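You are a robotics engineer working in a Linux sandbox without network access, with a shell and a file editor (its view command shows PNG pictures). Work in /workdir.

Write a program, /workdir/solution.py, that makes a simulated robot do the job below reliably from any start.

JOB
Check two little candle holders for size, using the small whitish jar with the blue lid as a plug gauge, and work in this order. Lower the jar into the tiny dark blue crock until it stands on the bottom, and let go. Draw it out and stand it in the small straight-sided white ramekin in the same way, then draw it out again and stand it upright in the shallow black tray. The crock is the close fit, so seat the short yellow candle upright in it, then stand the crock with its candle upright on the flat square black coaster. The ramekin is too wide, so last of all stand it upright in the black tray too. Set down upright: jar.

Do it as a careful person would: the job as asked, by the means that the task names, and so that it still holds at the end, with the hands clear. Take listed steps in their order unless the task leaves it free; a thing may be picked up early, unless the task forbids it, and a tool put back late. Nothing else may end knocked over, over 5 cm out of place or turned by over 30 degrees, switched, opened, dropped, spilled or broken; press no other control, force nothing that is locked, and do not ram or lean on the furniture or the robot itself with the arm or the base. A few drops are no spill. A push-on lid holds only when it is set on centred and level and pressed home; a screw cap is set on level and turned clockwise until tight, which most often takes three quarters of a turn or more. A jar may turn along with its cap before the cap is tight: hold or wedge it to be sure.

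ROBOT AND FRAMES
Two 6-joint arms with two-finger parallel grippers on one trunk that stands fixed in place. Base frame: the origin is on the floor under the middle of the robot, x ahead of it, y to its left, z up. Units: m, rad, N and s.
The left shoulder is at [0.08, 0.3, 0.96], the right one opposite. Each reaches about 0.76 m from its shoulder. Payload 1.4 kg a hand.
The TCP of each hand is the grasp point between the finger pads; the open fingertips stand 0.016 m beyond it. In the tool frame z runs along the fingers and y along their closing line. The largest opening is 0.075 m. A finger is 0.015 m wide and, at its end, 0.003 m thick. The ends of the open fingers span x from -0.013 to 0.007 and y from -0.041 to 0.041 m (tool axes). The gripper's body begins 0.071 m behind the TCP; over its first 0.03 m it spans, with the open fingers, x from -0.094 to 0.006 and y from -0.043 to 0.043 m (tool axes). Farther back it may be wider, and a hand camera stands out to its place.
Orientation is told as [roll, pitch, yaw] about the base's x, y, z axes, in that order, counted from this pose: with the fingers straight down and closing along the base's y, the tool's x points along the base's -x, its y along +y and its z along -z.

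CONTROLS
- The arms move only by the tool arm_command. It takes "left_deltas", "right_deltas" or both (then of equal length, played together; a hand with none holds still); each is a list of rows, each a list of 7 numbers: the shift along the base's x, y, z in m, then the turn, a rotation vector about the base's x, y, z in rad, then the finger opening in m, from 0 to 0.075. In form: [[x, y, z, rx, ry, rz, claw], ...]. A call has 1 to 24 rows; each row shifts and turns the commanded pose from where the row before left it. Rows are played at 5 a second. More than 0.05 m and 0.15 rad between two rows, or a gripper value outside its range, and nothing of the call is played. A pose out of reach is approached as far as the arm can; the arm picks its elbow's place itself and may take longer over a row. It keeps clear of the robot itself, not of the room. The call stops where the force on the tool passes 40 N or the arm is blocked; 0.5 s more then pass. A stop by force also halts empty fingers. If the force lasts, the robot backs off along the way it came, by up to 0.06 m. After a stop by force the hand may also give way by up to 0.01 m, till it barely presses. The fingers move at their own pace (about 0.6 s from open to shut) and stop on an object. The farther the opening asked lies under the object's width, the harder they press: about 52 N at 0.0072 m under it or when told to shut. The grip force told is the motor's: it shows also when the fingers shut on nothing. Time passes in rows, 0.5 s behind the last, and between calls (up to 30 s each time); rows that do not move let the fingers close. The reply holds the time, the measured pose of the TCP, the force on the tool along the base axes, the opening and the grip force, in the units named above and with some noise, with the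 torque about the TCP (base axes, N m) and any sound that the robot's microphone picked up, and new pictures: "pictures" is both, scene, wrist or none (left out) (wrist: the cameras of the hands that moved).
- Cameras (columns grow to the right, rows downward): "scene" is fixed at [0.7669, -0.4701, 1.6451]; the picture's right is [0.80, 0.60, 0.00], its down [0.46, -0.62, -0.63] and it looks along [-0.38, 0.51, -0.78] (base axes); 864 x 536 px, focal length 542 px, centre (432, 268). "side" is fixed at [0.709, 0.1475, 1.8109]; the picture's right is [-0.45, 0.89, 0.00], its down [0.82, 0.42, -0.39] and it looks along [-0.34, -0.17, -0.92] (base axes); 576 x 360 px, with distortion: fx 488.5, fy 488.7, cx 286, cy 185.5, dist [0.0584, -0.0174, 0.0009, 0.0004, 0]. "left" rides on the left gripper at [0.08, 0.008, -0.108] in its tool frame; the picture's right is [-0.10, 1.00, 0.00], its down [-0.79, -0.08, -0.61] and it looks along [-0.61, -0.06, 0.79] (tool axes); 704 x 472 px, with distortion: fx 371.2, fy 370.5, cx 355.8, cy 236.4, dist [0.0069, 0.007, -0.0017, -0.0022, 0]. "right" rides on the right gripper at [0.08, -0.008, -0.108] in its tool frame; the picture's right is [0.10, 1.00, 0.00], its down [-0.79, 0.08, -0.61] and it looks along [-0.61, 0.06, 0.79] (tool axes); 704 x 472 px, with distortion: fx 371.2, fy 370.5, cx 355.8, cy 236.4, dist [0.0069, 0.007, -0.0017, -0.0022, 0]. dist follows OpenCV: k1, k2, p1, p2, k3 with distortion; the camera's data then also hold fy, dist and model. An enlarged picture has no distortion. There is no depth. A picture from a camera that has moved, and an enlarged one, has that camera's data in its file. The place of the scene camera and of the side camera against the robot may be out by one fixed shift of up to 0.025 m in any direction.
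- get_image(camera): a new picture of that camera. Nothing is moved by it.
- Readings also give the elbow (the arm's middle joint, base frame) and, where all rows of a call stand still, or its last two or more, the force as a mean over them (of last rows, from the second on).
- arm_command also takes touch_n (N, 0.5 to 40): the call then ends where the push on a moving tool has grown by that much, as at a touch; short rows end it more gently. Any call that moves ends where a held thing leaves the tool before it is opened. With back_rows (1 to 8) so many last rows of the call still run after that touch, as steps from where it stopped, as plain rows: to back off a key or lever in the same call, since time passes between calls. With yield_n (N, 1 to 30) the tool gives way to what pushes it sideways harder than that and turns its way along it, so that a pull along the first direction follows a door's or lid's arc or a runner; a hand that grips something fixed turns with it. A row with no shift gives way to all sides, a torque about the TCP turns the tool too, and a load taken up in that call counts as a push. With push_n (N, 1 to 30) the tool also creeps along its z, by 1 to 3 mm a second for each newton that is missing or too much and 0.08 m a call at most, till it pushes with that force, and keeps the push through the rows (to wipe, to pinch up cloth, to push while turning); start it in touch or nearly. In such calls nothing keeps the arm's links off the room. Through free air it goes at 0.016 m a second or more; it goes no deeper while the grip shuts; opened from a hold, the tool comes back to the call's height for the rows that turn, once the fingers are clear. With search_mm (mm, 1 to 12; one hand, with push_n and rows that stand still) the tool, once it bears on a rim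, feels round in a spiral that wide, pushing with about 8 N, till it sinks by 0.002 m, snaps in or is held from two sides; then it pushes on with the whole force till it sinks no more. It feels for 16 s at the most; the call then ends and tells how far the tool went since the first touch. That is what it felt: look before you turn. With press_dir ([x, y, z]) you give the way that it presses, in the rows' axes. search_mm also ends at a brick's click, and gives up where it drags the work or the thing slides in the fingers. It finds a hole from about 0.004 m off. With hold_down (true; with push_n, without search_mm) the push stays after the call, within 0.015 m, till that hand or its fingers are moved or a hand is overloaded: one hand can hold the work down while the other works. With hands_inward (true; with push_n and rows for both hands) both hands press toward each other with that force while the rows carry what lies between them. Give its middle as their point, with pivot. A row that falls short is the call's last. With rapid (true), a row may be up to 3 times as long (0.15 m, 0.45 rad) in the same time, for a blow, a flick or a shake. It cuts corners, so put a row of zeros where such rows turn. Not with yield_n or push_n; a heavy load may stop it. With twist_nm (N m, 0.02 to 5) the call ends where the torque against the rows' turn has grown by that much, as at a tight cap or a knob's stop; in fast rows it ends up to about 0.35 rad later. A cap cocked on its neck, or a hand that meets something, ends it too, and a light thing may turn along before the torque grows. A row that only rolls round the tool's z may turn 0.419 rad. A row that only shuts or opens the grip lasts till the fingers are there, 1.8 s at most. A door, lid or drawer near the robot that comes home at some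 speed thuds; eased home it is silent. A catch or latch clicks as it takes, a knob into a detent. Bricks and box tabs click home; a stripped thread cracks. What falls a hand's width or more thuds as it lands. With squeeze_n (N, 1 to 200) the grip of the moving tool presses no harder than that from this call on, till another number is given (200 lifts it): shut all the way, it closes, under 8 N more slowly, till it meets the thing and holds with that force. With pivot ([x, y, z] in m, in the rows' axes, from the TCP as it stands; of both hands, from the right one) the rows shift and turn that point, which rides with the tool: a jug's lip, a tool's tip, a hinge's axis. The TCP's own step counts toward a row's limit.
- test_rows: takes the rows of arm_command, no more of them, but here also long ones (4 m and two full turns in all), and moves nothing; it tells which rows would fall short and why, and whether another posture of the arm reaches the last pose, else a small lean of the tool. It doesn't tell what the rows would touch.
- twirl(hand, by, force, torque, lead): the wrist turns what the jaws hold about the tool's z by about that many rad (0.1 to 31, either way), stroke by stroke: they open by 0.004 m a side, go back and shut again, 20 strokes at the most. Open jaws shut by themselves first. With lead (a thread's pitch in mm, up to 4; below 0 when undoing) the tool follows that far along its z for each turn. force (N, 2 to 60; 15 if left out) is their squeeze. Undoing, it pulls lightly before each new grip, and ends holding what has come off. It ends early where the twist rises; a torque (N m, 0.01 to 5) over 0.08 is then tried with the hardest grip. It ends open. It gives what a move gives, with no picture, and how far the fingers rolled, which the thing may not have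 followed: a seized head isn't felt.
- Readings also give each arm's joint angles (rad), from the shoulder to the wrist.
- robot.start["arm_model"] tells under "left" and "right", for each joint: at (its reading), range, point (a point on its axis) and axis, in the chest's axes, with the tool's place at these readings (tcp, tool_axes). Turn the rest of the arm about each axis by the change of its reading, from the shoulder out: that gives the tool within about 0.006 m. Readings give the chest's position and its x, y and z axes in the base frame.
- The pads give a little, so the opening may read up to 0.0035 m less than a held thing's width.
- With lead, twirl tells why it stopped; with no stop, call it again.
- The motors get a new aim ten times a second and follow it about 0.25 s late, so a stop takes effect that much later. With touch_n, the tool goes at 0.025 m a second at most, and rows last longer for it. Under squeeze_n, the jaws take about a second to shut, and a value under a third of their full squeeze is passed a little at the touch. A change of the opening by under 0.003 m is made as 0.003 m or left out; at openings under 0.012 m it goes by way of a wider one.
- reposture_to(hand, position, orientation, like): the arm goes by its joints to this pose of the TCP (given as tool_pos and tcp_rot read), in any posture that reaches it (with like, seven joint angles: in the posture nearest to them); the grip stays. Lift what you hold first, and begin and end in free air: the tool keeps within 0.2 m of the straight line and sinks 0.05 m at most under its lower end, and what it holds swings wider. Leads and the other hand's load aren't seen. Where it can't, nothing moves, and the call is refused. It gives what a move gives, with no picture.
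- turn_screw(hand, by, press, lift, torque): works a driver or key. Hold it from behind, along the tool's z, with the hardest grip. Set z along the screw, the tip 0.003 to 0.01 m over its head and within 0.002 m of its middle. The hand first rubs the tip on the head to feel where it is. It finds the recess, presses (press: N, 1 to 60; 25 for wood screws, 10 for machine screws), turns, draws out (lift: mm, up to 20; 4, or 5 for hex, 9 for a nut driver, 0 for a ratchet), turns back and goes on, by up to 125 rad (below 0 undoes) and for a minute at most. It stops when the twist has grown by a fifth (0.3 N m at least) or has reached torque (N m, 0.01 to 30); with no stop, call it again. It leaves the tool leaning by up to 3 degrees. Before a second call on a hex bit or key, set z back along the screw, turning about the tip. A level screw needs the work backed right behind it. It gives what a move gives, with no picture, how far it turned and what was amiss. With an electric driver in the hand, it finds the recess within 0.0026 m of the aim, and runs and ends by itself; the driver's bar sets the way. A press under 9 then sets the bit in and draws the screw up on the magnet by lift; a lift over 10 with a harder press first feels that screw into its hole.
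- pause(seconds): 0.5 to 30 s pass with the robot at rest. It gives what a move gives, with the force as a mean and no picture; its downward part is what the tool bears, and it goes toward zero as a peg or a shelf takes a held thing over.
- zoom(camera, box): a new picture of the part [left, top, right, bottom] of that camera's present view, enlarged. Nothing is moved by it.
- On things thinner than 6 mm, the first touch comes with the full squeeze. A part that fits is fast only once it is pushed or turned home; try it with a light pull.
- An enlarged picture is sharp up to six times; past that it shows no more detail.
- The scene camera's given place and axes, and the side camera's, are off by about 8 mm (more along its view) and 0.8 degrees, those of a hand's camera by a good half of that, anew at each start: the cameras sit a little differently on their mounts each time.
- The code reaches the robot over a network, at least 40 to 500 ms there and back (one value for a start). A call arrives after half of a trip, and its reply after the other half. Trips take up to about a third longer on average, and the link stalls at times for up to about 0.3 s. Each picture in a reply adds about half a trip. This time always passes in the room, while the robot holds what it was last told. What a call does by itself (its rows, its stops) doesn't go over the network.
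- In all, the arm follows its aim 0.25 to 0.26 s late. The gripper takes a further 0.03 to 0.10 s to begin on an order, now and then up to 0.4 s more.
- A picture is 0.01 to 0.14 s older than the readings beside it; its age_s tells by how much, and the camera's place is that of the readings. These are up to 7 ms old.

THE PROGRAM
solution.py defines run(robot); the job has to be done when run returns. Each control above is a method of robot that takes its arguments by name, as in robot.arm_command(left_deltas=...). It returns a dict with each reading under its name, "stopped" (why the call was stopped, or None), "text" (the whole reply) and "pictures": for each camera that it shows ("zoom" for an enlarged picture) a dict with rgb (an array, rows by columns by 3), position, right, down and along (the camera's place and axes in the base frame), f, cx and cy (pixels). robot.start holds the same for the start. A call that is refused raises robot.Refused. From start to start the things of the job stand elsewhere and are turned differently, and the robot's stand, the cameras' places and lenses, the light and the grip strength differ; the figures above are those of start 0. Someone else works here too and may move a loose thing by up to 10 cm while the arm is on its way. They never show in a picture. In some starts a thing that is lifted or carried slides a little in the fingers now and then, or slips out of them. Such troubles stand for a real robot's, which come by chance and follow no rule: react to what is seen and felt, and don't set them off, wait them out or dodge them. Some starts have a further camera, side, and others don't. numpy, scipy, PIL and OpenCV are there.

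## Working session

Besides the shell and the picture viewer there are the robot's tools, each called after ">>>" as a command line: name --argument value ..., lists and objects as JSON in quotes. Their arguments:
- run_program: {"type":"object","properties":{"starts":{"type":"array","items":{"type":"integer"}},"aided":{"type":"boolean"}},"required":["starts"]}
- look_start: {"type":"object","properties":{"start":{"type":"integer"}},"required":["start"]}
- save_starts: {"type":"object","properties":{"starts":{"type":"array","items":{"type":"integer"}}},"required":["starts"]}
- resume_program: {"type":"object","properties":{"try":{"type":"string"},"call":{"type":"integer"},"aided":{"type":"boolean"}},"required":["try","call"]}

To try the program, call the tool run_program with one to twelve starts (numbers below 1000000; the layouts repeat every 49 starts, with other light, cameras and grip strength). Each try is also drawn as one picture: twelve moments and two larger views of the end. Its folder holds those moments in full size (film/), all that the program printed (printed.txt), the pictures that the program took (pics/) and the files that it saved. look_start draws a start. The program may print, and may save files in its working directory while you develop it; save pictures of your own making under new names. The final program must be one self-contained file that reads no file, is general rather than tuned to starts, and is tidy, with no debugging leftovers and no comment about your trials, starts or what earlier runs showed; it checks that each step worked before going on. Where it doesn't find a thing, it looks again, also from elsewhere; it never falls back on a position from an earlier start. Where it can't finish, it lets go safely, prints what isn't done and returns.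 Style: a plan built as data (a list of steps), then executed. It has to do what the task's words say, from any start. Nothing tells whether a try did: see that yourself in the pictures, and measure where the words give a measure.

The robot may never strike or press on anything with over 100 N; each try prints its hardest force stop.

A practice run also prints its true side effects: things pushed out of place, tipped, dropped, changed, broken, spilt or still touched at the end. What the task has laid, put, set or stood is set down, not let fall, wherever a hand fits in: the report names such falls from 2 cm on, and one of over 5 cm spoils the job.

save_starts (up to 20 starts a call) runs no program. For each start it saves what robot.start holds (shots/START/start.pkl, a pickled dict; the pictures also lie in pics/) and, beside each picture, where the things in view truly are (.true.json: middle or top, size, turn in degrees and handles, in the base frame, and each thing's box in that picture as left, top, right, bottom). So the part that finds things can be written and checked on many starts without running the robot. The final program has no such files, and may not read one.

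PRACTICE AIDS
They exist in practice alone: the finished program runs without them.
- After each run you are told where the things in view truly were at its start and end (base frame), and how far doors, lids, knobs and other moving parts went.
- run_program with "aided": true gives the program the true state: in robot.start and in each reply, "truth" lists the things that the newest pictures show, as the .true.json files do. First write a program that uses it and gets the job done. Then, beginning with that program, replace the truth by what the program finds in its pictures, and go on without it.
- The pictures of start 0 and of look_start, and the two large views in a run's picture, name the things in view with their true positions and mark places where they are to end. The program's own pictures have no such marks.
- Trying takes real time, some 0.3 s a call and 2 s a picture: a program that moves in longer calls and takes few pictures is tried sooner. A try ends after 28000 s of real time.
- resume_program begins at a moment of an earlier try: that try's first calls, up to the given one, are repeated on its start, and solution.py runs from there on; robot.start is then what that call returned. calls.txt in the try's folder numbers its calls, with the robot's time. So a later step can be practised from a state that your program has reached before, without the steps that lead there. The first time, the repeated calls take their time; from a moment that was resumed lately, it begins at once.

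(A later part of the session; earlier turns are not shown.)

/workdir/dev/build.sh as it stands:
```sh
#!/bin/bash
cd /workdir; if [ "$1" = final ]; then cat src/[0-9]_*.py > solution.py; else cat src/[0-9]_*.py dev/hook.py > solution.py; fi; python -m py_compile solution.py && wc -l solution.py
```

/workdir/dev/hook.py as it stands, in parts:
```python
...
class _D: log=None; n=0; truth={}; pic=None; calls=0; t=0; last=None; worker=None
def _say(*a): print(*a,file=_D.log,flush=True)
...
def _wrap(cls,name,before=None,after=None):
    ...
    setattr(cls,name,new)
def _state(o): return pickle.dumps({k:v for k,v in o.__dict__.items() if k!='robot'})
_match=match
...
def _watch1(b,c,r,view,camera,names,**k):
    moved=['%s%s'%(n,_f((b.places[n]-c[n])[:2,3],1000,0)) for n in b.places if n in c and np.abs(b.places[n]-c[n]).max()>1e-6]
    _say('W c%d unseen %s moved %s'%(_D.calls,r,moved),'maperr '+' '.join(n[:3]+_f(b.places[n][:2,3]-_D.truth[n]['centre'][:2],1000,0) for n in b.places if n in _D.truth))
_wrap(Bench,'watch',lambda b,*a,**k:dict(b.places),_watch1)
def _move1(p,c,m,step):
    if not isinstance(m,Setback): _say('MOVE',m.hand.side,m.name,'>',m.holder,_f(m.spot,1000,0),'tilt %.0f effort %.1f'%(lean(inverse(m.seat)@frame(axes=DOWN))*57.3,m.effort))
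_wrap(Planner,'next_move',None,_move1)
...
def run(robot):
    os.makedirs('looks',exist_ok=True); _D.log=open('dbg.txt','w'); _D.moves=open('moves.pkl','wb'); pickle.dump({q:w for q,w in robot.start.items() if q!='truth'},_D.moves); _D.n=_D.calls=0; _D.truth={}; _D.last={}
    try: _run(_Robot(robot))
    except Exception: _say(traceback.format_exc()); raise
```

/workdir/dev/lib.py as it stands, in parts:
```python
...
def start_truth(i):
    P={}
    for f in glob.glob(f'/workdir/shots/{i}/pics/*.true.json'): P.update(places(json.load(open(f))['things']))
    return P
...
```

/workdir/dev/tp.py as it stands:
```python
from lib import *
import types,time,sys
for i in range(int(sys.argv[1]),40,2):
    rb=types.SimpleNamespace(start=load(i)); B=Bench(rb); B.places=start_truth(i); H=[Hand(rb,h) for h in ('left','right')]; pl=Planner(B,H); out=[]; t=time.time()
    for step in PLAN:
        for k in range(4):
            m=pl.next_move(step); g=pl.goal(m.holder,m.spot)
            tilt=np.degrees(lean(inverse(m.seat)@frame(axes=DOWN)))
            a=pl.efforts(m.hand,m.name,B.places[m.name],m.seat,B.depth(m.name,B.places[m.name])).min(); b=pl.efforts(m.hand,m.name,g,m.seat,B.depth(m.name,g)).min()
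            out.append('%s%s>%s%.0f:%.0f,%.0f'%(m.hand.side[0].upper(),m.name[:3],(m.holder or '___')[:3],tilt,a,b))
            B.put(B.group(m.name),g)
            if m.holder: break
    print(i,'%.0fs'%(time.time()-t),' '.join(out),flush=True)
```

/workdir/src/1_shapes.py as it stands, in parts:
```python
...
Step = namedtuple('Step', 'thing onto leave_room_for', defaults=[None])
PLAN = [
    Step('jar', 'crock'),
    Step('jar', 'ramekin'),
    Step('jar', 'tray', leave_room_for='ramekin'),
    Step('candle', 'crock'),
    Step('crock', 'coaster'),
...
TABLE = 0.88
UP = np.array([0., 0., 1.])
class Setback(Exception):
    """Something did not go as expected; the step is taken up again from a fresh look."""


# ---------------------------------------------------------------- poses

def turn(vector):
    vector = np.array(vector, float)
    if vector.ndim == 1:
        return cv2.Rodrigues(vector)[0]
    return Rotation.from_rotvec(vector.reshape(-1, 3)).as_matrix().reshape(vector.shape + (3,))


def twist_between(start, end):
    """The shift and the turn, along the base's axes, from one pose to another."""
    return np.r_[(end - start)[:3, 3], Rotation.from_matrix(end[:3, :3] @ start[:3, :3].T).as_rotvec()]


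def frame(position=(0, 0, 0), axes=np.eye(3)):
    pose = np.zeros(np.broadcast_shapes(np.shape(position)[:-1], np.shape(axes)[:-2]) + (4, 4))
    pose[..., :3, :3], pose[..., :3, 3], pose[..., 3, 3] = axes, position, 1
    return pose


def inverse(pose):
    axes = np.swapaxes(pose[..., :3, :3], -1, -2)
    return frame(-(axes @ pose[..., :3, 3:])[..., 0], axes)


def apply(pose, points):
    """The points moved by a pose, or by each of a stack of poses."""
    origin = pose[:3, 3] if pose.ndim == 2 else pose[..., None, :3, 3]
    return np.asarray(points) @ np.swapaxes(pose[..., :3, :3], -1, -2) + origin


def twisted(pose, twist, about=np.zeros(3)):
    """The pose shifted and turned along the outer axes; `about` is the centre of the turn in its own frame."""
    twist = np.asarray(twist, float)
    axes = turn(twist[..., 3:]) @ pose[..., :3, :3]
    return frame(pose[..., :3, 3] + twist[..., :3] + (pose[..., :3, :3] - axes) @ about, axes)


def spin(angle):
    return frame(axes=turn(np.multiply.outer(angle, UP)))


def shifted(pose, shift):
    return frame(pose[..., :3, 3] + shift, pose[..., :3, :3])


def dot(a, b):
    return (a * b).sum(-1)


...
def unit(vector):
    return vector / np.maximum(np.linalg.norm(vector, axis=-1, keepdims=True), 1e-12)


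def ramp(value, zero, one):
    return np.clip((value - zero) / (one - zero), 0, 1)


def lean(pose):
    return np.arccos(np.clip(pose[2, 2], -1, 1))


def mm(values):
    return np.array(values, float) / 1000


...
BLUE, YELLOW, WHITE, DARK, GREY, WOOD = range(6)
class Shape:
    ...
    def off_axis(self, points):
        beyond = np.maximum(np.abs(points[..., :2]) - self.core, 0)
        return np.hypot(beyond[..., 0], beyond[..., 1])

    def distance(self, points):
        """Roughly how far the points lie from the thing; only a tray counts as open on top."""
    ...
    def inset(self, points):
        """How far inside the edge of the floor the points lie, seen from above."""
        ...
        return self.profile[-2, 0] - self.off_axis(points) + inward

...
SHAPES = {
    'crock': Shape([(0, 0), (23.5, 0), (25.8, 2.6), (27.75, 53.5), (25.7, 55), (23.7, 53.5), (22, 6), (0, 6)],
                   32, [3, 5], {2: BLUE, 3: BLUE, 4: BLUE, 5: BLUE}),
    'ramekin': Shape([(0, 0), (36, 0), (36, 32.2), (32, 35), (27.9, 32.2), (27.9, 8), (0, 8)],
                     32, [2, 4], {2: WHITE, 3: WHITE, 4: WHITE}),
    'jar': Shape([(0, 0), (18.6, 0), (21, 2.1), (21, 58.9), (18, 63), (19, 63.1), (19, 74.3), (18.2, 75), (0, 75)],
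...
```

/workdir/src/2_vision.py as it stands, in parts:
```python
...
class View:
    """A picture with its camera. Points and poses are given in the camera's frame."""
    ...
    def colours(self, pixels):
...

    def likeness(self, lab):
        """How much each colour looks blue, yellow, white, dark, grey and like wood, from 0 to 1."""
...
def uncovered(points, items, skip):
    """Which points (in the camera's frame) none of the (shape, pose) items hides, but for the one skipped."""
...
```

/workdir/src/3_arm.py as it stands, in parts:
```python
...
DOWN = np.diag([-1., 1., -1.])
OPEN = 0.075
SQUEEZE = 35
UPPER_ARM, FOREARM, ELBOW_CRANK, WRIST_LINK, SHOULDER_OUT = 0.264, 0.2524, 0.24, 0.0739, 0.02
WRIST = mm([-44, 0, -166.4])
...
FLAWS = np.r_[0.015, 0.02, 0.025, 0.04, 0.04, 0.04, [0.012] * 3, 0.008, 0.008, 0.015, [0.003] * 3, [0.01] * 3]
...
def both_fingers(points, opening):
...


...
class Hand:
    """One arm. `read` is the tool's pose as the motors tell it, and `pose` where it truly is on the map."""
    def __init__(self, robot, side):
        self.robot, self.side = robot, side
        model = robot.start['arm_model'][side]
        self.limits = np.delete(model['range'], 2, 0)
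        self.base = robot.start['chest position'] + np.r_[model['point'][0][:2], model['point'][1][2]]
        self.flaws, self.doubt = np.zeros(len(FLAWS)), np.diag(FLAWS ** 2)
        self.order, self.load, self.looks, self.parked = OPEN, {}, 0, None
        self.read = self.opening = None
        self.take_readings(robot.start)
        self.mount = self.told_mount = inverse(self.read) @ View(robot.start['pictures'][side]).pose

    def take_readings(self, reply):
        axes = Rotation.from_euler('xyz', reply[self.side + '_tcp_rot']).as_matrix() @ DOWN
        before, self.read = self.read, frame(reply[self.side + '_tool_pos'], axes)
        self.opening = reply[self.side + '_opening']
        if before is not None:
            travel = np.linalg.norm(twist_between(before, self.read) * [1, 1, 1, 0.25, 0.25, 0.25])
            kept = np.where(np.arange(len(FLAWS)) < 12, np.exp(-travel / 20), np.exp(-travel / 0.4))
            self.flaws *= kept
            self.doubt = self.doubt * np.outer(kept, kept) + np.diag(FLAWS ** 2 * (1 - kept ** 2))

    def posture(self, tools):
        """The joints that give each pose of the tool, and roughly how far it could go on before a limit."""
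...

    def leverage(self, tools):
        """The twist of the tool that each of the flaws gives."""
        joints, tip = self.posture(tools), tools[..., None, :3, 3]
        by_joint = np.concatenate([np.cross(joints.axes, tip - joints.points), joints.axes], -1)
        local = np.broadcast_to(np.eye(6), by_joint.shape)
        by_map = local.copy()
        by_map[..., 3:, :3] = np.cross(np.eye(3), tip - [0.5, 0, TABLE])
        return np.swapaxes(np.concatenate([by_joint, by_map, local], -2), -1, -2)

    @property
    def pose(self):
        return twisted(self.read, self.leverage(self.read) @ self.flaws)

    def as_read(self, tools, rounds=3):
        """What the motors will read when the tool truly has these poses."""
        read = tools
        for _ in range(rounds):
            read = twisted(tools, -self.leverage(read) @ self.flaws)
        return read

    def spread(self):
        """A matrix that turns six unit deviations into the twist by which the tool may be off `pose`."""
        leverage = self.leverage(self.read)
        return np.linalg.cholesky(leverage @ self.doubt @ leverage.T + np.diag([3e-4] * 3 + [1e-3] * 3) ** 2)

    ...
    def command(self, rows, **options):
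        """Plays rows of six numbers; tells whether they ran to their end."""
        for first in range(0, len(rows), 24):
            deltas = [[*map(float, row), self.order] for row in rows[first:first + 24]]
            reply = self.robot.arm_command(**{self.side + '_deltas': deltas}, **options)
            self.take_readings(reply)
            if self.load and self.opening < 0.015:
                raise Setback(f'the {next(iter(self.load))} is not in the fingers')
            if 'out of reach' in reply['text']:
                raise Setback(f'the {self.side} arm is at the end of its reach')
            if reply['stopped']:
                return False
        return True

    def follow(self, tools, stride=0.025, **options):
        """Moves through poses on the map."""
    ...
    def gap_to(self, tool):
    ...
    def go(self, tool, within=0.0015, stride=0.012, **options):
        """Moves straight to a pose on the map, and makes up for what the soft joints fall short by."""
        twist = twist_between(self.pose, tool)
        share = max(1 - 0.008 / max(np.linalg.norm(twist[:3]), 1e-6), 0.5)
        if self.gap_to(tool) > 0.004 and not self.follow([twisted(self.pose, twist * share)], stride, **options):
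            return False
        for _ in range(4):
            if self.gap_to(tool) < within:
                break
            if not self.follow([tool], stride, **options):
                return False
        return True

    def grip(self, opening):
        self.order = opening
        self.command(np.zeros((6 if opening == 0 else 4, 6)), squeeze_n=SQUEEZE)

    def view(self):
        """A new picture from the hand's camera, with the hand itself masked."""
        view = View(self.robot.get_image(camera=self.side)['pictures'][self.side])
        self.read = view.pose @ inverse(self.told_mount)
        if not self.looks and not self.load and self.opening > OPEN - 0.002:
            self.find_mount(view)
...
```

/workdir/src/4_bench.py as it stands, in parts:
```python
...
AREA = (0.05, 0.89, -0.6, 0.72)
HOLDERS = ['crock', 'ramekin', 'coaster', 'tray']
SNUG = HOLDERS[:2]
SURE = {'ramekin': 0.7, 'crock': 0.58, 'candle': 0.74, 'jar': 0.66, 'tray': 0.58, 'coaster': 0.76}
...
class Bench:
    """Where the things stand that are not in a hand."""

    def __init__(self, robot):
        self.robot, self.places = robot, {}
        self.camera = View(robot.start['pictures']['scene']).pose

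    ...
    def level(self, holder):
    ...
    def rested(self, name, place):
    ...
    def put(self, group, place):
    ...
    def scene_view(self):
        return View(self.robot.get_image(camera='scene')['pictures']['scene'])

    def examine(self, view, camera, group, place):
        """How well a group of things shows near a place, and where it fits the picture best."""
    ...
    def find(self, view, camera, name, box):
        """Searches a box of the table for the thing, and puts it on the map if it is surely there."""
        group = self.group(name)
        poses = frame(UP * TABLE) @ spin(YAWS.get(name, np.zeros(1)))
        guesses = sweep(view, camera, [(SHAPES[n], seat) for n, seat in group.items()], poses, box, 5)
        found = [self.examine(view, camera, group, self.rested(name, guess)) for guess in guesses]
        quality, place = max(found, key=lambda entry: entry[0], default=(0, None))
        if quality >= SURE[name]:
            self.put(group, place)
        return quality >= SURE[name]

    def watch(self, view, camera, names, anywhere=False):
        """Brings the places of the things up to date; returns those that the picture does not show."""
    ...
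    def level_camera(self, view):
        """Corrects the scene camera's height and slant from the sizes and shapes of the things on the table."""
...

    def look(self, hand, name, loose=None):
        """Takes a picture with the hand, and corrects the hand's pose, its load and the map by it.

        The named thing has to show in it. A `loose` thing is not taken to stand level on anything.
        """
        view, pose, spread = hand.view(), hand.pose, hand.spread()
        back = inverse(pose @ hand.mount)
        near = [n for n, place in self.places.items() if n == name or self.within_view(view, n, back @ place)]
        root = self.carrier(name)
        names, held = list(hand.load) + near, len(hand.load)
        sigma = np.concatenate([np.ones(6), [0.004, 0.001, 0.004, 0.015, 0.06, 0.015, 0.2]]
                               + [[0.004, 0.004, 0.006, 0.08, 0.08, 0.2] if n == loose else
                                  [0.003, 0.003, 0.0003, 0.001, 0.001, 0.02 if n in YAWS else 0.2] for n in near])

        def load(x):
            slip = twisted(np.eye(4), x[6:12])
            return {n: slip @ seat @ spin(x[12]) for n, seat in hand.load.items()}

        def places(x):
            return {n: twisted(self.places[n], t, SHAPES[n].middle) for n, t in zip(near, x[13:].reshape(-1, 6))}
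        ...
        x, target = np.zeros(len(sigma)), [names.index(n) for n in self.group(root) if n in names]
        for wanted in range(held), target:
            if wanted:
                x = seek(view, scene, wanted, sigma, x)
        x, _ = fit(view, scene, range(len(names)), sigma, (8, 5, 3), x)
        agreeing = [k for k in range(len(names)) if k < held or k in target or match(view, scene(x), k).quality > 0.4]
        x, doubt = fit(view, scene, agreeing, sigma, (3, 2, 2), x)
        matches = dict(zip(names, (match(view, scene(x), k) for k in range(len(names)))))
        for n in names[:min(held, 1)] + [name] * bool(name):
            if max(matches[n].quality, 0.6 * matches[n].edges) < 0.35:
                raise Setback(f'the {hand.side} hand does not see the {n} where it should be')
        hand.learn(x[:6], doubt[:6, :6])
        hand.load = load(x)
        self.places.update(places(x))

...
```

```bash
cd /workdir; cp -r src dev/src_v1; python - <<'EOF'
import re
def sub(f,a,b,n=1):
    s=open(f).read(); assert s.count(a)==n,(f,a,s.count(a)); open(f,'w').write(s.replace(a,b))
f='src/3_arm.py'
sub(f,'''            if self.load and self.opening < 0.015:
                raise Setback(f'the {next(iter(self.load))} is not in the fingers')
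            if 'out of reach' in reply['text']:
                raise Setback(f'the {self.side} arm is at the end of its reach')
            if reply['stopped']:
                return False
''','''            if self.load and self.opening < EMPTY:
                raise Setback(f'the {self.held} has slipped out of the fingers')
            if reply['stopped'] or 'out of reach' in reply['text']:
                return False
''')
sub(f,'''OPEN = 0.075
''','''OPEN, EMPTY = 0.075, 0.02
''')
sub(f,'''        self.flaws, self.doubt = np.zeros(len(FLAWS)), np.diag(FLAWS ** 2)
        self.order, self.load, self.looks, self.parked = OPEN, {}, 0, None
        self.read = self.opening = None
''','''        self.order, self.load = OPEN, {}
        self.read = self.opening = self.parked = None
        self.forget_bearings()
''')
sub(f,'''    def take_readings(self, reply):''','''    @property
    def held(self):
        return next(iter(self.load), None)

    def forget_bearings(self):
        self.flaws, self.doubt, self.looks = np.zeros(len(FLAWS)), np.diag(FLAWS ** 2), 0

    def take_readings(self, reply):''')
sub(f,'''    def leverage(self, tools):''','''    def limbs(self, tool):
        """Points along the middle of the arm, from the shoulder to the fingers."""
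        joints = np.r_[self.posture(tool).points[1:5], apply(tool, mm([(-20, 0, -80), (-5, 0, -20)]))]
        return np.linspace(joints[:-1], joints[1:], 10).reshape(-1, 3)

    def leverage(self, tools):''')
sub(f,'''        """Moves straight to a pose on the map, and makes up for what the soft joints fall short by."""
        twist = twist_between(self.pose, tool)
        share = max(1 - 0.008 / max(np.linalg.norm(twist[:3]), 1e-6), 0.5)
        if self.gap_to(tool) > 0.004 and not self.follow([twisted(self.pose, twist * share)], stride, **options):
            return False
        for _ in range(4):
            if self.gap_to(tool) < within:
                break
            if not self.follow([tool], stride, **options):
                return False
        return True
''','''        """Moves straight to a pose on the map, and makes up for what the soft joints fall short by."""
        twist, stops = twist_between(self.pose, tool), 0
        if self.gap_to(tool) > 0.004:
            share = max(1 - 0.008 / max(np.linalg.norm(twist[:3]), 1e-6), 0.5)
            stops += not self.follow([twisted(self.pose, twist * share)], stride, **options)
        for _ in range(4):
            if self.gap_to(tool) > within and stops < 2:
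                stops += not self.follow([tool], stride, **options)
        if self.gap_to(tool) > 0.01:
            raise Setback(f'the {self.side} hand was held up')

    def lower_onto(self, level):
        """Sinks until the load bears on a floor at about this height, and then eases off."""
        for _ in range(7):
            before = self.read[2, 3]
            self.command([[0, 0, -0.003, 0, 0, 0]] * 2, touch_n=TOUCH)
            if before - self.read[2, 3] < 0.0015 and (self.pose @ self.load[self.held])[2, 3] < level + 0.0035:
                self.command([[0, 0, 0.004, 0, 0, 0]])
                return
        raise Setback(f'the {self.held} does not go down')
''')
sub(f,'''SQUEEZE = 35
''','''SQUEEZE, TOUCH = 35, 20
''')

f='src/4_bench.py'
sub(f,'''    def __init__(self, robot):
        self.robot, self.places = robot, {}
''','''    def __init__(self, robot, hands):
        self.robot, self.hands, self.places = robot, hands, {}
''')
sub(f,'''        return View(self.robot.get_image(camera='scene')['pictures']['scene'])
''','''        """A new picture from the scene camera, with the arms and their loads masked."""
        view, back = View(self.robot.get_image(camera='scene')['pictures']['scene']), inverse(self.camera)
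        for hand in self.hands:
            loads = [apply(hand.pose @ seat, SHAPES[name].middle) for name, seat in hand.load.items()]
            for point in apply(back, [*hand.limbs(hand.pose), *loads]):
                centre = tuple(np.round(view.pixels(point)).astype(int).tolist())
                cv2.circle(view.blocked, centre, int(0.045 * view.focal[0] / max(point[2], 0.1)), 1, -1)
        return view
''')
sub(f,'''        found = [self.examine(view, camera, group, self.rested(name, guess)) for guess in guesses]
''','''        guesses += [self.places[holder] for holder in SNUG if holder in self.places and name not in HOLDERS]
        found = [self.examine(view, camera, group, self.rested(name, guess)) for guess in guesses]
''')
sub(f,'''        for n in names[:min(held, 1)] + [name] * bool(name):
            if max(matches[n].quality, 0.6 * matches[n].edges) < 0.35:
                raise Setback(f'the {hand.side} hand does not see the {n} where it should be')
''','''        for n in filter(None, (hand.held, name)):
            if max(matches[n].quality, 0.6 * matches[n].edges) < 0.35 and (matches[n].shown > 0.12 or not close):
                raise Unseen(n)
''')
sub(f,'''    def look(self, hand, name, loose=None):
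        """Takes a picture with the hand, and corrects the hand's pose, its load and the map by it.

        The named thing has to show in it. A `loose` thing is not taken to stand level on anything.
''','''    def look(self, hand, name, loose=False, close=False):
        """Takes a picture with the hand, and corrects the hand's pose, its load and the map by it.

        The named thing has to show in it, unless it is too `close` for that. If `loose`, it is not taken
        to stand level on anything.
''')
sub(f,'if n == loose else','if loose and n == name else')
f='src/1_shapes.py'
sub(f,'''    """Something did not go as expected; the step is taken up again from a fresh look."""
''','''    """Something did not go as expected; the step is taken up again from a fresh look."""


class Unseen(Setback):
    def __init__(self, name):
        super().__init__(f'the {name} is not where it should be')
        self.name = name
''')
EOF
cat > src/5_planner.py <<'EOF'


# ---------------------------------------------------------------- choosing grips and ways

PINCH = 0.007
GRIP_HEIGHTS = {'jar': [0.067], 'candle': [0.047], 'crock': [0.044, 0.052], 'ramekin': [0.024, 0.03]}
TILTS = np.radians(np.arange(20, 70, 5))
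HEADINGS = np.radians(np.arange(-180, 180, 10))
FINGER_POINTS = mm([(6, 0, 16), (6, 3, 16), (-8, 3, 16), (6, 5, 3), (-14, 5, 3), (6, 8, -12), (-28, 8, -12),
                    (6, 15, -30), (6, 0, -30), (-45, 12, -30), (6, 25, -52), (6, 0, -52)])
BODY_POINTS = mm([(6, y, z) for y in (-60, -40, -20, 0, 20, 40, 60) for z in (-65, -98)]
                 + [(-94, y, -70) for y in (-43, 0, 43)] + [(x, 0, -135) for x in (5, 25, 45, 65)]
                 + [(-10, 0, -170), (-10, 0, -210), (-44, 40, -170), (-44, -40, -170)])
CAMERA_POINTS = mm([(x, y, z) for x in (-13, 13) for y in (-13, 13) for z in (2, -26)] + [(0, -13, -12)])
LOWEST_RAY = np.array([0, -0.55, 1])
UNWORKABLE = 50
DETOUR = 5
Grip = namedtuple('Grip', 'hand seat awkwardness')
Move = namedtuple('Move', 'effort grip name holder spot')


def seat_for(tilt, height):
    """The pose, in the tool's frame, of a thing that is pinched at this height by fingers tilted from its axis."""
    return inverse(frame(UP * height, turn([0, -tilt, 0]) @ DOWN) @ frame(-UP * PINCH))


def stance(place, heading, seat):
    """The tool's pose at which a thing in this seat is at this place, with the hand turned to the heading."""
    grip = inverse(seat)
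    return frame(place[:3, 3]) @ spin(heading - np.arctan2(-grip[0, 1], grip[1, 1])) @ grip


def stood_off(tools, back, up):
    return shifted(tools, back * unit(np.cross(UP, tools[..., :3, 1])) + up * UP)


def vantage(hand, tools, aim, back, up):
    """Like `stood_off`, but farther back where the hand's camera would look over the point aimed at."""
    cameras, ahead = shifted(tools, up * UP) @ hand.mount, unit(np.cross(tools[..., :3, 1], UP))
    ray, way = cameras[..., :3, :3] @ LOWEST_RAY, aim - cameras[..., :3, 3]
    needed = dot(ray, ahead) * way[..., 2] / np.minimum(ray[..., 2], -0.1) - dot(way, ahead)
    return stood_off(tools, np.clip(needed, back, back + 0.08)[..., None], up)


def strain(room, plenty):
    """The cost of having so little room; it is prohibitive where there is none."""
    return 6 * ramp(room, plenty, 0) ** 2 + (room < 0.002) * (UNWORKABLE - 1000 * room)


class Planner:
    def __init__(self, bench, hands):
        self.bench, self.hands = bench, hands
        self.table_spots, self.whim, self.random = [], 0, np.random.default_rng(0)

    def clearance(self, tools, points, apart_from, floor=TABLE):
        """How near the points, given in the tool's frame, come to the table, the arms' feet or the things."""
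        points = apply(tools, points).astype(np.float32)
        gaps = points[..., 2] - floor
        for hand in self.hands:
            gaps = np.minimum(gaps, np.linalg.norm((points - hand.base)[..., :2], axis=-1) - 0.06)
        for name, place in self.bench.places.items():
            if name not in apart_from:
                gaps = np.minimum(gaps, SHAPES[name].distance(apply(inverse(place), points)))
        return gaps.min(-1)

    @staticmethod
    def body(hand):
        return np.r_[BODY_POINTS, apply(hand.mount, CAMERA_POINTS)]

    def efforts(self, hand, name, place, seat, depth, moved=()):
        """For each heading, the cost of taking the thing from this place, or of setting it down there."""
        group, holder = list(self.bench.group(name)) + list(moved), self.bench.holder(name, place)
        tools, aim = stance(place, HEADINGS, seat), place[:3, 3] + UP * max(depth - 0.01, 0)
        tools = np.array([tools, shifted(tools, UP * (depth + 0.014)), vantage(hand, tools, aim, 0.06, depth + 0.03)])
        joints = hand.posture(hand.as_read(tools, 1))
        cost = strain(joints.spare.min(0), 0.03)
        cost += (joints.angles[0, :, 4] - np.pi / 2) ** 2 + 0.3 * joints.angles[0, :, 5] ** 2
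        near = cost < max(2 * UNWORKABLE, cost.min() + 1)
        fingers = self.clearance(tools[:, near], np.concatenate(both_fingers(FINGER_POINTS, OPEN)),
                                 group + [holder] * (holder in SNUG))
        body = self.clearance(tools[:, near], self.body(hand), group)
        cost[near] += strain(fingers.min(0), 0.012) + strain(body.min(0), 0.025)
        cost[~near] += 2 * UNWORKABLE
        return cost

    def heading(self, hand, name, place, seat):
        cost = self.efforts(hand, name, place, seat, self.bench.depth(name, place))
        if cost.min() >= UNWORKABLE:
            raise Setback(f'the {hand.side} hand has no room to work with the {name} there')
        return HEADINGS[cost.argmin()]

    def grips(self, name):
        """The ways to hold the thing, its present one first. After setbacks, `whim` varies which is preferred."""
        present = [Grip(hand, hand.load[name], 0) for hand in self.hands if hand.held == name]
        return present + [Grip(hand, seat_for(tilt, height), ((tilt - 0.5) / 0.45) ** 2 + 1.5 * ramp(tilt, 1, 1.15)
                               + 0.7 * rank + self.whim * self.random.uniform())
                          for hand in self.hands for tilt in TILTS for rank, height in enumerate(GRIP_HEIGHTS[name])]

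    def costs(self, name, place, grips, depth=None, moved=()):
        depth = self.bench.depth(name, place) if depth is None else depth
        return np.array([self.efforts(hand, name, place, seat, depth, moved).min() + awkwardness / 2
                         for hand, seat, awkwardness in grips])

    def goal(self, holder, spot):
        """The place at a spot on the floor of a holder, or of the table."""
        position = apply(self.bench.places[holder], spot) if holder else spot
        return frame([*position[:2], self.bench.level(holder)])

    def room_at(self, name, place, holder):
        """How far the thing would stand from all the others."""
        centre = place[:3, 3] + UP * 0.004
        gaps = [SHAPES[other].off_axis(apply(inverse(there), centre)) - SHAPES[other].rim
                for other, there in self.bench.places.items() if other != holder and other not in self.bench.group(name)]
        return min(gaps, default=1) - SHAPES[name].radius

    def find_table_spots(self, view):
        """Notes the spots among the things where the scene picture shows nothing else than the table and them."""
        places, back = self.bench.places, inverse(self.bench.camera)
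        hull = cv2.convexHull(np.float32([place[:2, 3] for place in places.values()]))
        items = [(SHAPES[name], back @ place) for name, place in places.items()]
        patch = np.mgrid[-0.04:0.041:0.01, -0.04:0.041:0.01, TABLE:1].reshape(3, -1).T
        self.table_spots = []
        for spot in np.mgrid[AREA[0]:AREA[1]:0.03, AREA[2]:AREA[3]:0.03, 0:1].reshape(3, -1).T:
            if cv2.pointPolygonTest(hull, tuple(spot[:2]), True) > 0.015:
                points = apply(back, patch + spot)
                pixels = view.pixels(points[uncovered(points, items, None)])
                if len(pixels) < 10 or view.likeness(view.colours(pixels))[WOOD].mean() > 0.8:
                    self.table_spots.append(spot)

    def spots(self, name, holder):
        """The spots where the thing may be stood on the holder, or on the table among the other things."""
        if holder == 'tray':
            spots = [np.array([x, y, 0]) for x in (-0.065, -0.045, 0, 0.045, 0.065) for y in (-0.012, 0, 0.012)]
            spots = [spot for spot in spots if SHAPES[holder].inset(spot) > SHAPES[name].radius + 0.012]
        else:
            spots = [np.zeros(3)] if holder else self.table_spots
        spare = -0.02 if holder in SNUG + ['coaster'] else 0.025
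        return [spot for spot in spots if self.room_at(name, self.goal(holder, spot), holder) > spare]

    def crowding(self, step, spot):
        """The cost of setting down the thing that comes later, with this step's thing standing at the spot."""
        if not step.leave_room_for:
            return 0
        later, before = step.leave_room_for, dict(self.bench.places)
        self.bench.places[step.thing] = self.goal(step.onto, spot)
        grips = [Grip(hand, seat_for(0.75, GRIP_HEIGHTS[later][0]), 0) for hand in self.hands]
        cost = min([self.costs(later, self.goal(step.onto, other), grips).min()
                    for other in self.spots(later, step.onto)], default=UNWORKABLE)
        self.bench.places = before
        return min(cost, 10)

    def next_move(self, step):
        """The best move toward the end of a step: straight there, or first bringing a thing within easier reach."""
        name, holder, places = step.thing, step.onto, self.bench.places
        grips, spots, held = self.grips(name), self.spots(name, holder), name not in places
        if not spots:
            raise Setback(f'there is no room for the {name}')
        take = np.r_[0, np.full(len(grips) - 1, np.inf)] if held else self.costs(name, places[name], grips)
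        give = np.array([self.costs(name, self.goal(holder, spot), grips) + self.crowding(step, spot) for spot in spots])
        at, grip = np.unravel_index((take + give).argmin(), give.shape)
        moves = [Move(take[grip] + give[at, grip], grips[grip], name, holder, spots[at])]
        if holder and moves[0].effort > DETOUR + 3:
            for spot in self.spots(name, None):
                there = self.costs(name, self.goal(None, spot), grips)
                effort = DETOUR + (take + there).min() + (there + give).min()
                moves.append(Move(effort, grips[(take + there).argmin()], name, None, spot))
        if holder in SNUG and moves[0].effort > DETOUR + 3 and not held:
            holds, shape = self.grips(holder), SHAPES[holder]
            fetch = self.costs(holder, places[holder], holds)
            for spot in self.spots(holder, None):
                there = self.goal(None, spot)
                bring = fetch + self.costs(holder, there, holds)
                after = take + self.costs(name, shifted(there, UP * shape.floor), grips, shape.height - shape.floor, [holder])
                moves.append(Move(DETOUR + bring.min() + after.min(), holds[bring.argmin()], holder, None, spot))
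        return min(moves, key=lambda move: move.effort)

    def route(self, hand, end):
        """Poses from where the hand is to the end that keep it and its load clear of everything."""
        start, t = hand.pose, np.linspace(0, 1, 21)[1:]
        straight = twisted(start, np.outer(t, twist_between(start, end)))
        bumps = np.array([np.interp(t, [0, 0.2, 0.5, 0.8, 1], np.eye(5)[k]) for k in (1, 2, 3)]).T
        rings = [apply(seat, SHAPES[name].grid[1:-1:2, ::3].reshape(-1, 3)) for name, seat in hand.load.items()]
        points = np.concatenate([self.body(hand), *both_fingers(FINGER_POINTS, hand.opening), *rings])
        margin = 0.03 if hand.looks else 0.06

        def ways(offsets):
            twists = np.zeros((len(offsets), len(t), 6))
            twists[..., [0, 1, 2, 5]] = bumps @ offsets
            return twisted(straight, twists)

        def cost(tools):
            steps = np.diff(tools[..., :3, 3], axis=1, prepend=np.tile(start[:3, 3], (len(tools), 1, 1)))
            lengths = np.linalg.norm(steps, axis=-1)
            risk = (strain(self.clearance(tools, points, (), TABLE + 0.012), margin)
                    + strain(hand.posture(hand.as_read(tools, 1)).spare, 0.02))
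            return (risk * (0.01 + lengths)).sum(1) + 0.3 * lengths.sum(1) + 2 * (lengths ** 2).sum(1)

        best, spread = np.zeros((3, 4)), np.array([0.04, 0.04, 0.04, 0.15])
        pull = np.r_[unit((hand.base - start[:3, 3] / 2 - end[:3, 3] / 2) * [1, 1, 0]), 0]
        tries = np.array([np.tile(pull * back + [0, 0, up, 0], (3, 1))
                          for back in np.arange(-0.04, 0.2, 0.04) for up in np.arange(0, 0.15, 0.02)])
        for shrink in (1, 0.7, 0.5, 0.35, 0.2, 0.1):
            best = tries[cost(ways(tries)).argmin()]
            tries = np.r_[best[None], best + self.random.normal(size=(50, 3, 4)) * spread * shrink]
        tools = ways(best[None])[0]
        if self.clearance(tools[1:-1], points, ()).min() < 0:
            raise Setback(f'the {hand.side} hand finds no clear way')
        return tools
EOF
cat > src/6_work.py <<'EOF'


# ---------------------------------------------------------------- doing the job

PARKING_TURNS = np.radians([70, 35, 0, 100])
WIDTHS = {'jar': (0.032, 0.045), 'candle': (0.033, 0.043), 'crock': (0.049, 0.058), 'ramekin': (0.066, 0.074)}
ATTEMPTS = 8


class Worker:
    def __init__(self, robot):
        self.robot, self.hands = robot, [Hand(robot, side) for side in ('left', 'right')]
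        self.bench = Bench(robot, self.hands)
        self.planner = Planner(self.bench, self.hands)
        self.bench.watch(View(robot.start['pictures']['scene']), self.bench.camera, SURE)

    # ---- getting about

    @staticmethod
    def aloft(hand, heading, distance, height, tilt=0.5):
        position = [*hand.base[:2] + distance * np.array([np.cos(heading), np.sin(heading)]), TABLE + height]
        return stance(frame(position), heading, seat_for(tilt, 0))

    def parking(self, hand, choice):
        """A pose out of the way, over the table if the hand is loaded; the first choice hides least of the things."""
        eye, places = self.bench.camera[:3, 3], [place[:3, 3] for place in self.bench.places.values()]
        rays = unit(np.array([[0.5, 0, TABLE]] + places) - eye)
        if hand.load:
            poses = [stance(frame([*spot[:2], TABLE + 0.045]), np.arctan2(*(spot - hand.base)[1::-1]), hand.load[hand.held])
                     for spot in self.planner.spots(hand.held, None)]
            poses = [pose for pose in poses if hand.posture(pose).spare > 0.02
                     and self.planner.clearance(pose, self.planner.body(hand), ()) > 0.02] or [hand.pose]
        else:
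            poses = [self.aloft(hand, angle * np.sign(hand.base[1]), 0.25, 0.17) for angle in PARKING_TURNS]

        def hiding(tool):
            return ramp(np.linalg.norm(np.cross(hand.limbs(tool)[:, None] - eye, rays), axis=-1).min(0), 0.16, 0.04).sum()

        return sorted(poses, key=hiding)[choice * len(poses) // len(PARKING_TURNS)]

    def travel(self, hand, end):
        for _ in range(2):
            if hand.follow(self.planner.route(hand, end)):
                return
        raise Setback(f'the {hand.side} hand was stopped on its way')

    def park(self, hand, choice=0):
        if hand.parked != choice:
            self.travel(hand, self.parking(hand, choice))
            hand.parked = choice

    def get_ready(self):
        """Lifts the hands over the table's edge and maps the table."""
        for hand in self.hands:
            hand.follow([shifted(hand.pose, UP * max(TABLE + 0.11 - hand.pose[2, 3], 0)), self.parking(hand, 0)])
            hand.parked = 0
        self.survey()
        view = self.bench.scene_view()
        self.bench.level_camera(view)
        self.planner.find_table_spots(view)

    def viewpoints(self):
        """Pictures of the table with their cameras' poses: past the arms in several postures, then from the hands."""
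        for choice in range(3):
            for hand in self.hands:
                self.park(hand, choice)
            yield self.bench.scene_view(), self.bench.camera
        for hand in self.hands:
            self.park(hand)
        for hand in [hand for hand in self.hands if not hand.load]:
            for heading in np.radians([20, -15, -50]) * np.sign(hand.base[1]):
                self.travel(hand, self.aloft(hand, heading, 0.28, 0.17, tilt=0.1))
                yield hand.view(), hand.pose @ hand.mount
            self.park(hand)

    def survey(self):
        """Finds every thing that is not in a hand; for what stays hidden, looks again from elsewhere."""
        missing = [name for name in SURE if not any(name in hand.load for hand in self.hands)]
        for view, camera in self.viewpoints():
            missing = self.bench.watch(view, camera, missing, anywhere=True)
            if not missing:
                return

    def take_bearings(self, hand, name):
        """A first look from well above the things, to learn how far the hand's readings are out."""
        x, y = self.bench.places[name][:2, 3] - hand.base[:2]
        self.travel(hand, self.aloft(hand, np.arctan2(y, x), np.clip(np.hypot(x, y) - 0.15, 0.25, 0.42), 0.14))
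        self.bench.watch(self.bench.scene_view(), self.bench.camera, list(self.bench.places))
        self.bench.look(hand, name)

    def arrive(self, hand, tool, name):
        """Goes to a pose near the named thing, and makes sure that the thing is still there."""
        bench = self.bench
        expected = bench.places.get(name)
        self.travel(hand, tool)
        bench.watch(bench.scene_view(), bench.camera, list(bench.places))
        if name and np.linalg.norm((bench.places[name] - expected)[:2, 3]) > 0.02:
            raise Setback(f'the {name} has been moved')
        bench.look(hand, name)

    # ---- taking and setting down

    def pick_up(self, hand, name, seat):
        bench = self.bench
        heading = self.planner.heading(hand, name, bench.places[name], seat)

        def short_of_it(back, up):
            return stood_off(stance(bench.places[name], heading, seat), back, up)

        self.arrive(hand, short_of_it(0.06, 0.045), name)
        for back, up in (0.025, 0.015), (0, 0):
            hand.go(short_of_it(back, up))
            bench.look(hand, name)
        hand.go(short_of_it(0, 0), within=0.002)
        hand.grip(0)
        if not WIDTHS[name][0] < hand.opening < WIDTHS[name][1]:
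            raise Setback(f'the fingers did not close on the {name}')
        group, seat = bench.group(name), inverse(hand.pose) @ bench.places[name]
        seat[1, 3] -= apply(seat, UP * GRIP_HEIGHTS[name][0])[1]
        hand.load = {other: seat @ offset for other, offset in group.items()}
        for other in group:
            del bench.places[other]
        self.draw_out(hand)

    def draw_out(self, hand):
        """Lifts the load straight up until it is clear of what it stood in or on."""
        start, place = hand.pose, hand.pose @ hand.load[hand.held]
        rise = self.bench.level(self.bench.holder(hand.held, place)) + self.bench.depth(hand.held, place) + 0.018 - place[2, 3]
        for _ in range(10):
            risen = hand.pose[2, 3] - start[2, 3]
            if risen > rise - 0.003:
                return
            hand.follow([shifted(start, UP * min(risen + 0.015, rise + 0.002))], stride=0.012)
        raise Setback(f'the {hand.held} does not come free')

    def set_down(self, hand, holder, spot):
        bench, planner, name = self.bench, self.planner, hand.held
        heading = planner.heading(hand, name, planner.goal(holder, spot), hand.load[name])
        depth = bench.depth(name, planner.goal(holder, spot))

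        def above_it(up):
            return shifted(stance(planner.goal(holder, spot), heading, hand.load[name]), UP * up)

        def overlook(below_rim, back, up):
            aim = planner.goal(holder, spot)[:3, 3] + UP * max(depth - below_rim, 0)
            return vantage(hand, above_it(0), aim, back, depth + up)

        self.arrive(hand, overlook(0.01, 0.06, 0.025), holder)
        hand.go(overlook(0, 0.025, 0.013))
        bench.look(hand, holder, close=True)
        for up in (depth + 0.005, depth - 0.012) if holder in SNUG else (0.012,):
            hand.go(above_it(up), touch_n=TOUCH)
            bench.look(hand, holder, close=True)
        fingertips = apply(above_it(0), FINGER_POINTS)[:, 2].min()
        drop = bench.level(holder) + depth + 0.001 - fingertips if holder in SNUG else 0
        if holder == 'crock':
            hand.go(above_it(0.022), within=0.002, touch_n=TOUCH)
        if drop > 0:
            hand.go(above_it(drop), within=0.002, touch_n=TOUCH)
        else:
            hand.follow([above_it(0.005)], stride=0.004, touch_n=TOUCH)
            hand.lower_onto(bench.level(holder))
        self.let_go(hand)
        bench.look(hand, name, loose=True)
        place = bench.places[name]
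        if bench.holder(name, place) != holder or lean(place) > 0.15 or abs(place[2, 3] - bench.level(holder)) > 0.005:
            raise Setback(f'the {name} does not stand right')
        self.stand(bench.group(name), place)

    def stand(self, group, place):
        name = next(iter(group))
        self.bench.put(group, self.bench.rested(name, frame(place[:3, 3]) @ spin(np.arctan2(place[1, 0], place[0, 0]))))

    def let_go(self, hand):
        """Opens the fingers and draws them back; what they held is taken to stand under them."""
        start, name, load, hand.load = hand.pose, hand.held, hand.load, {}
        if load:
            self.stand({other: inverse(load[name]) @ seat for other, seat in load.items()}, start @ load[name])
        hand.grip(OPEN)
        hand.follow([stood_off(start, 0.01, 0.02), stood_off(start, 0.055, 0.045)], stride=0.012)

    # ---- the steps

    def carry_out(self, step, put_aside):
        """Makes moves until the step is done. With `put_aside`, a thing in hand is first stood on the table."""
        for _ in range(6):
            held = next((hand.held for hand in self.hands if hand.load), None)
            for name in step.thing, step.onto:
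                if name not in self.bench.places and not any(name in hand.load for hand in self.hands):
                    raise Setback(f'the {name} cannot be found')
            move = self.planner.next_move(Step(held, None) if held and (put_aside or held != step.thing) else step)
            hand = move.grip.hand
            if move.effort > UNWORKABLE:
                raise Setback(f'no hand can bring the {step.thing} to the {step.onto}')
            for other in self.hands:
                if other is not hand:
                    self.park(other)
            if not hand.looks:
                self.take_bearings(hand, move.name)
                continue
            if not held:
                self.pick_up(hand, move.name, move.grip.seat)
            self.set_down(hand, move.holder, move.spot)
            if move.holder:
                return
        raise Setback(f'the {step.thing} gets no nearer to the {step.onto}')

    def recover(self, setback):
        """Gets the hands clear, with what they still hold, and maps the table afresh."""
        for hand in self.hands:
            if hand.load and hand.opening > EMPTY:
                self.draw_out(hand)
            elif hand.load or hand.order != OPEN or self.planner.clearance(hand.pose, FINGER_POINTS, ()) < 0.02:
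                self.let_go(hand)
        self.survey()

    def achieve(self, step):
        setback = None
        for attempt in range(ATTEMPTS):
            self.planner.whim = max(attempt - 1, 0)
            try:
                if setback:
                    self.recover(setback)
                self.carry_out(step, put_aside=attempt % 3 == 0)
                return True
            except (Setback, self.robot.Refused) as trouble:
                setback = trouble
                print(f'{step.thing} to {step.onto}: {trouble}')
        return False


def run(robot):
    worker = Worker(robot)
    worker.get_ready()
    for step in PLAN:
        if not worker.achieve(step):
            return
    for hand in worker.hands:
        worker.park(hand)
EOF
python - <<'EOF'
def sub(f,a,b,n=1):
    s=open(f).read(); assert s.count(a)==n,(f,a,s.count(a)); open(f,'w').write(s.replace(a,b))
f='/workdir/dev/hook.py'
sub(f,"m.hand.side,m.name","m.grip.hand.side,m.name"); sub(f,"inverse(m.seat)","inverse(m.grip.seat)")
sub(f,"if k!='robot'})","if k not in('robot','hands')})")
sub(f,"_wrap(Bench,'watch',lambda b,*a,**k:dict(b.places),_watch1)","""def _watch0(b,view,camera,names,**k):
    _D.w+=1; pickle.dump((_state(b),_D.pic,view.blocked,camera,list(names),k,dict(_D.truth),_D.calls),open('looks/w%03d.pkl'%_D.w,'wb')); return dict(b.places)
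_wrap(Bench,'watch',_watch0,_watch1)""")
sub(f,"_D.n=_D.calls=0;","_D.n=_D.calls=_D.w=0; _D.pic=robot.start['pictures']['scene'];")
sub(f,"_say('W c%d unseen %s moved %s'%(_D.calls,r,moved)","_say('W%d c%d unseen %s moved %s'%(_D.w,_D.calls,r,moved)")
f='/workdir/dev/tp.py'
sub(f,"B=Bench(rb); B.places=start_truth(i); H=[Hand(rb,h) for h in ('left','right')]; pl=Planner(B,H);","H=[Hand(rb,h) for h in ('left','right')]; B=Bench(rb,H); v=View(rb.start['pictures']['scene']); B.places=start_truth(i); B.level_camera(v); pl=Planner(B,H); pl.find_table_spots(v); B.places=start_truth(i);")
s=open(f).read().replace('m.hand','m.grip.hand').replace('m.seat','m.grip.seat').replace("print(i,","print(i,len(pl.table_spots),"); open(f,'w').write(s)
EOF
dev/build.sh; cd dev; export OMP_NUM_THREADS=1; (python tp.py 0 > /tmp/a.txt 2>&1 & python tp.py 1 > /tmp/b.txt 2>&1; wait); sort -n /tmp/a.txt /tmp/b.txt
```

```text
1388 solution.py
0 39 2s Rjar>cro40:0,0 Rjar>ram40:0,0 Ljar>tra55:0,0 Rcan>cro35:0,0 Rcro>coa30:0,0 Lram>tra50:0,0
1 40 2s Rjar>cro55:0,0 Rjar>ram55:0,0 Rjar>tra55:0,0 Rcan>cro55:0,0 Rcro>coa50:0,0 Lram>tra50:0,0
2 41 2s Rjar>cro30:0,0 Rjar>ram50:0,0 Ljar>tra50:0,0 Rcan>cro30:0,0 Rcro>coa40:0,0 Lram>tra40:0,0
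3 56 2s Rjar>cro45:0,0 Rjar>ram65:0,2 Ljar>tra45:0,0 Rcan>cro40:0,0 Rcro>coa35:0,0 Lram>tra35:0,0
4 45 2s Rjar>cro65:0,0 Rjar>ram65:0,2 Ljar>tra60:0,0 Rcan>cro60:0,0 Rcro>coa55:0,0 Lram>tra50:1,0
5 28 2s Rjar>cro50:0,0 Rjar>ram50:0,0 Ljar>tra45:0,0 Rcan>cro45:0,0 Rcro>coa40:0,0 Lram>tra40:0,0
6 29 2s Rjar>cro35:0,0 Rjar>ram55:0,0 Ljar>tra40:0,0 Rcan>cro35:0,0 Rcro>coa30:0,0 Lram>tra30:0,0
7 35 2s Rjar>cro50:0,0 Ljar>ram55:1,0 Ljar>tra45:0,0 Rcan>cro50:0,0 Rcro>coa45:0,0 Lram>tra40:0,0
8 41 5s Rjar>cro60:0,1 Lram>___45:0,0 Rjar>ram60:1,0 Ljar>tra35:0,0 Rcan>cro60:0,0 Rcro>coa55:0,0 Lram>tra30:0,0
9 36 2s Rjar>cro40:0,0 Ljar>ram45:0,0 Ljar>tra30:0,0 Rcan>cro35:0,0 Rcro>coa30:0,0 Lram>tra30:0,0
10 52 2s Rjar>cro50:0,0 Ljar>ram60:1,0 Ljar>tra50:0,0 Rcan>cro50:0,0 Rcro>coa45:0,0 Lram>tra40:0,0
11 55 2s Rjar>cro55:0,0 Rjar>ram55:0,0 Ljar>tra45:0,0 Rcan>cro50:0,0 Rcro>coa45:0,0 Lram>tra40:0,0
12 41 2s Rjar>cro60:0,0 Rjar>ram60:0,0 Ljar>tra50:0,0 Rcan>cro55:0,1 Rcro>coa55:0,0 Lram>tra40:0,0
13 32 2s Ljar>cro50:0,0 Ljar>ram50:0,0 Ljar>tra45:0,0 Lcan>cro50:0,0 Rcro>coa60:0,0 Lram>tra40:0,0
14 30 2s Rjar>cro55:0,0 Rjar>ram60:0,0 Ljar>tra40:0,0 Rcan>cro55:0,0 Rcro>coa50:0,0 Lram>tra35:0,0
15 17 2s Rjar>cro45:0,0 Rjar>ram45:0,0 Ljar>tra30:0,0 Rcan>cro45:0,0 Rcro>coa35:0,0 Lram>tra30:0,0
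16 39 2s Rjar>cro35:0,0 Rjar>ram55:0,0 Ljar>tra45:0,0 Rcan>cro30:0,0 Rcro>coa30:0,0 Lram>tra40:0,0
17 56 2s Rjar>cro55:0,1 Rjar>ram55:1,0 Ljar>tra55:0,0 Rcan>cro55:0,0 Rcro>coa50:0,0 Lram>tra45:0,0
18 36 2s Ljar>cro40:0,0 Ljar>ram45:0,0 Ljar>tra45:0,0 Rcan>cro30:0,0 Rcro>coa40:0,0 Lram>tra40:0,0
19 37 5s Rcro>___65:6,3 Rjar>cro55:0,0 Ljar>ram60:0,0 Ljar>tra55:0,0 Rcan>cro40:0,0 Rcro>coa30:0,0 Lram>tra45:0,0
20 27 2s Rjar>cro55:0,0 Ljar>ram65:0,0 Ljar>tra55:0,0 Rcan>cro50:0,0 Rcro>coa45:0,0 Lram>tra45:0,0
21 23 2s Rjar>cro45:0,0 Rjar>ram55:0,0 Ljar>tra40:0,0 Rcan>cro40:0,0 Rcro>coa35:0,0 Lram>tra35:0,0
22 39 2s Rjar>cro40:0,0 Rjar>ram50:0,0 Ljar>tra60:0,0 Rcan>cro40:0,0 Rcro>coa30:0,0 Lram>tra50:0,0
23 25 2s Ljar>cro45:0,0 Ljar>ram45:0,0 Ljar>tra30:0,0 Lcan>cro45:0,0 Rcro>coa50:0,0 Lram>tra30:0,0
24 25 2s Rjar>cro55:0,0 Rjar>ram65:0,0 Ljar>tra40:0,0 Rcan>cro50:0,0 Rcro>coa45:0,0 Lram>tra35:0,0
25 63 6s Rcro>___65:5,3 Ljar>cro45:0,0 Ljar>ram60:0,0 Ljar>tra60:0,0 Lcan>cro35:0,0 Rcro>coa55:0,0 Lram>tra50:0,0
26 21 2s Rjar>cro60:0,0 Rjar>ram65:0,4 Ljar>tra50:0,0 Rcan>cro55:0,1 Rcro>coa50:0,0 Lram>tra45:0,0
27 32 2s Ljar>cro55:0,0 Ljar>ram55:0,0 Ljar>tra55:0,0 Rcan>cro50:0,0 Rcro>coa45:0,0 Lram>tra45:0,0
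28 36 2s Rjar>cro55:0,0 Rjar>ram55:0,0 Ljar>tra30:0,0 Rcan>cro55:0,0 Rcro>coa50:0,0 Lram>tra30:0,0
29 35 2s Ljar>cro60:0,0 Ljar>ram60:0,0 Ljar>tra55:0,0 Lcan>cro55:0,1 Rcro>coa60:1,0 Lram>tra45:0,0
30 50 2s Rjar>cro50:0,0 Rjar>ram50:0,0 Ljar>tra35:0,0 Rcan>cro45:0,0 Rcro>coa45:0,0 Lram>tra30:0,0
31 64 2s Ljar>cro45:0,0 Ljar>ram50:0,0 Ljar>tra50:0,0 Lcan>cro45:0,0 Rcro>coa55:0,0 Lram>tra40:0,0
32 21 2s Ljar>cro30:0,0 Ljar>ram30:0,0 Ljar>tra30:0,0 Lcan>cro30:0,0 Lcro>coa35:0,0 Lram>tra30:0,0
33 43 2s Rjar>cro55:0,0 Rjar>ram55:0,0 Ljar>tra35:0,0 Rcan>cro50:0,0 Rcro>coa45:0,0 Lram>tra30:0,0
34 47 3s Rcro>___65:9,9 Rjar>cro65:0,1 Rjar>ram65:1,2 Ljar>tra50:0,0 Rcan>cro60:0,5 Rcro>coa60:1,0 Lram>tra45:0,0
35 33 2s Ljar>cro55:0,0 Ljar>ram55:0,0 Ljar>tra55:0,0 Lcan>cro50:0,0 Rcro>coa55:1,0 Lram>tra45:0,0
36 51 2s Rjar>cro45:0,0 Ljar>ram60:0,0 Ljar>tra45:0,0 Rcan>cro45:0,0 Rcro>coa40:0,0 Lram>tra40:0,0
37 50 2s Rjar>cro50:0,0 Ljar>ram55:0,0 Ljar>tra35:0,0 Rcan>cro45:0,0 Rcro>coa40:0,0 Lram>tra30:0,0
38 37 2s Rjar>cro65:0,1 Rjar>ram65:1,0 Ljar>tra55:0,0 Rcan>cro60:1,3 Rcro>coa60:0,0 Lram>tra45:0,0
39 56 2s Rjar>cro50:0,0 Rjar>ram55:0,1 Ljar>tra40:0,0 Rcan>cro50:0,0 Rcro>coa45:0,0 Lram>tra30:0,0
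```

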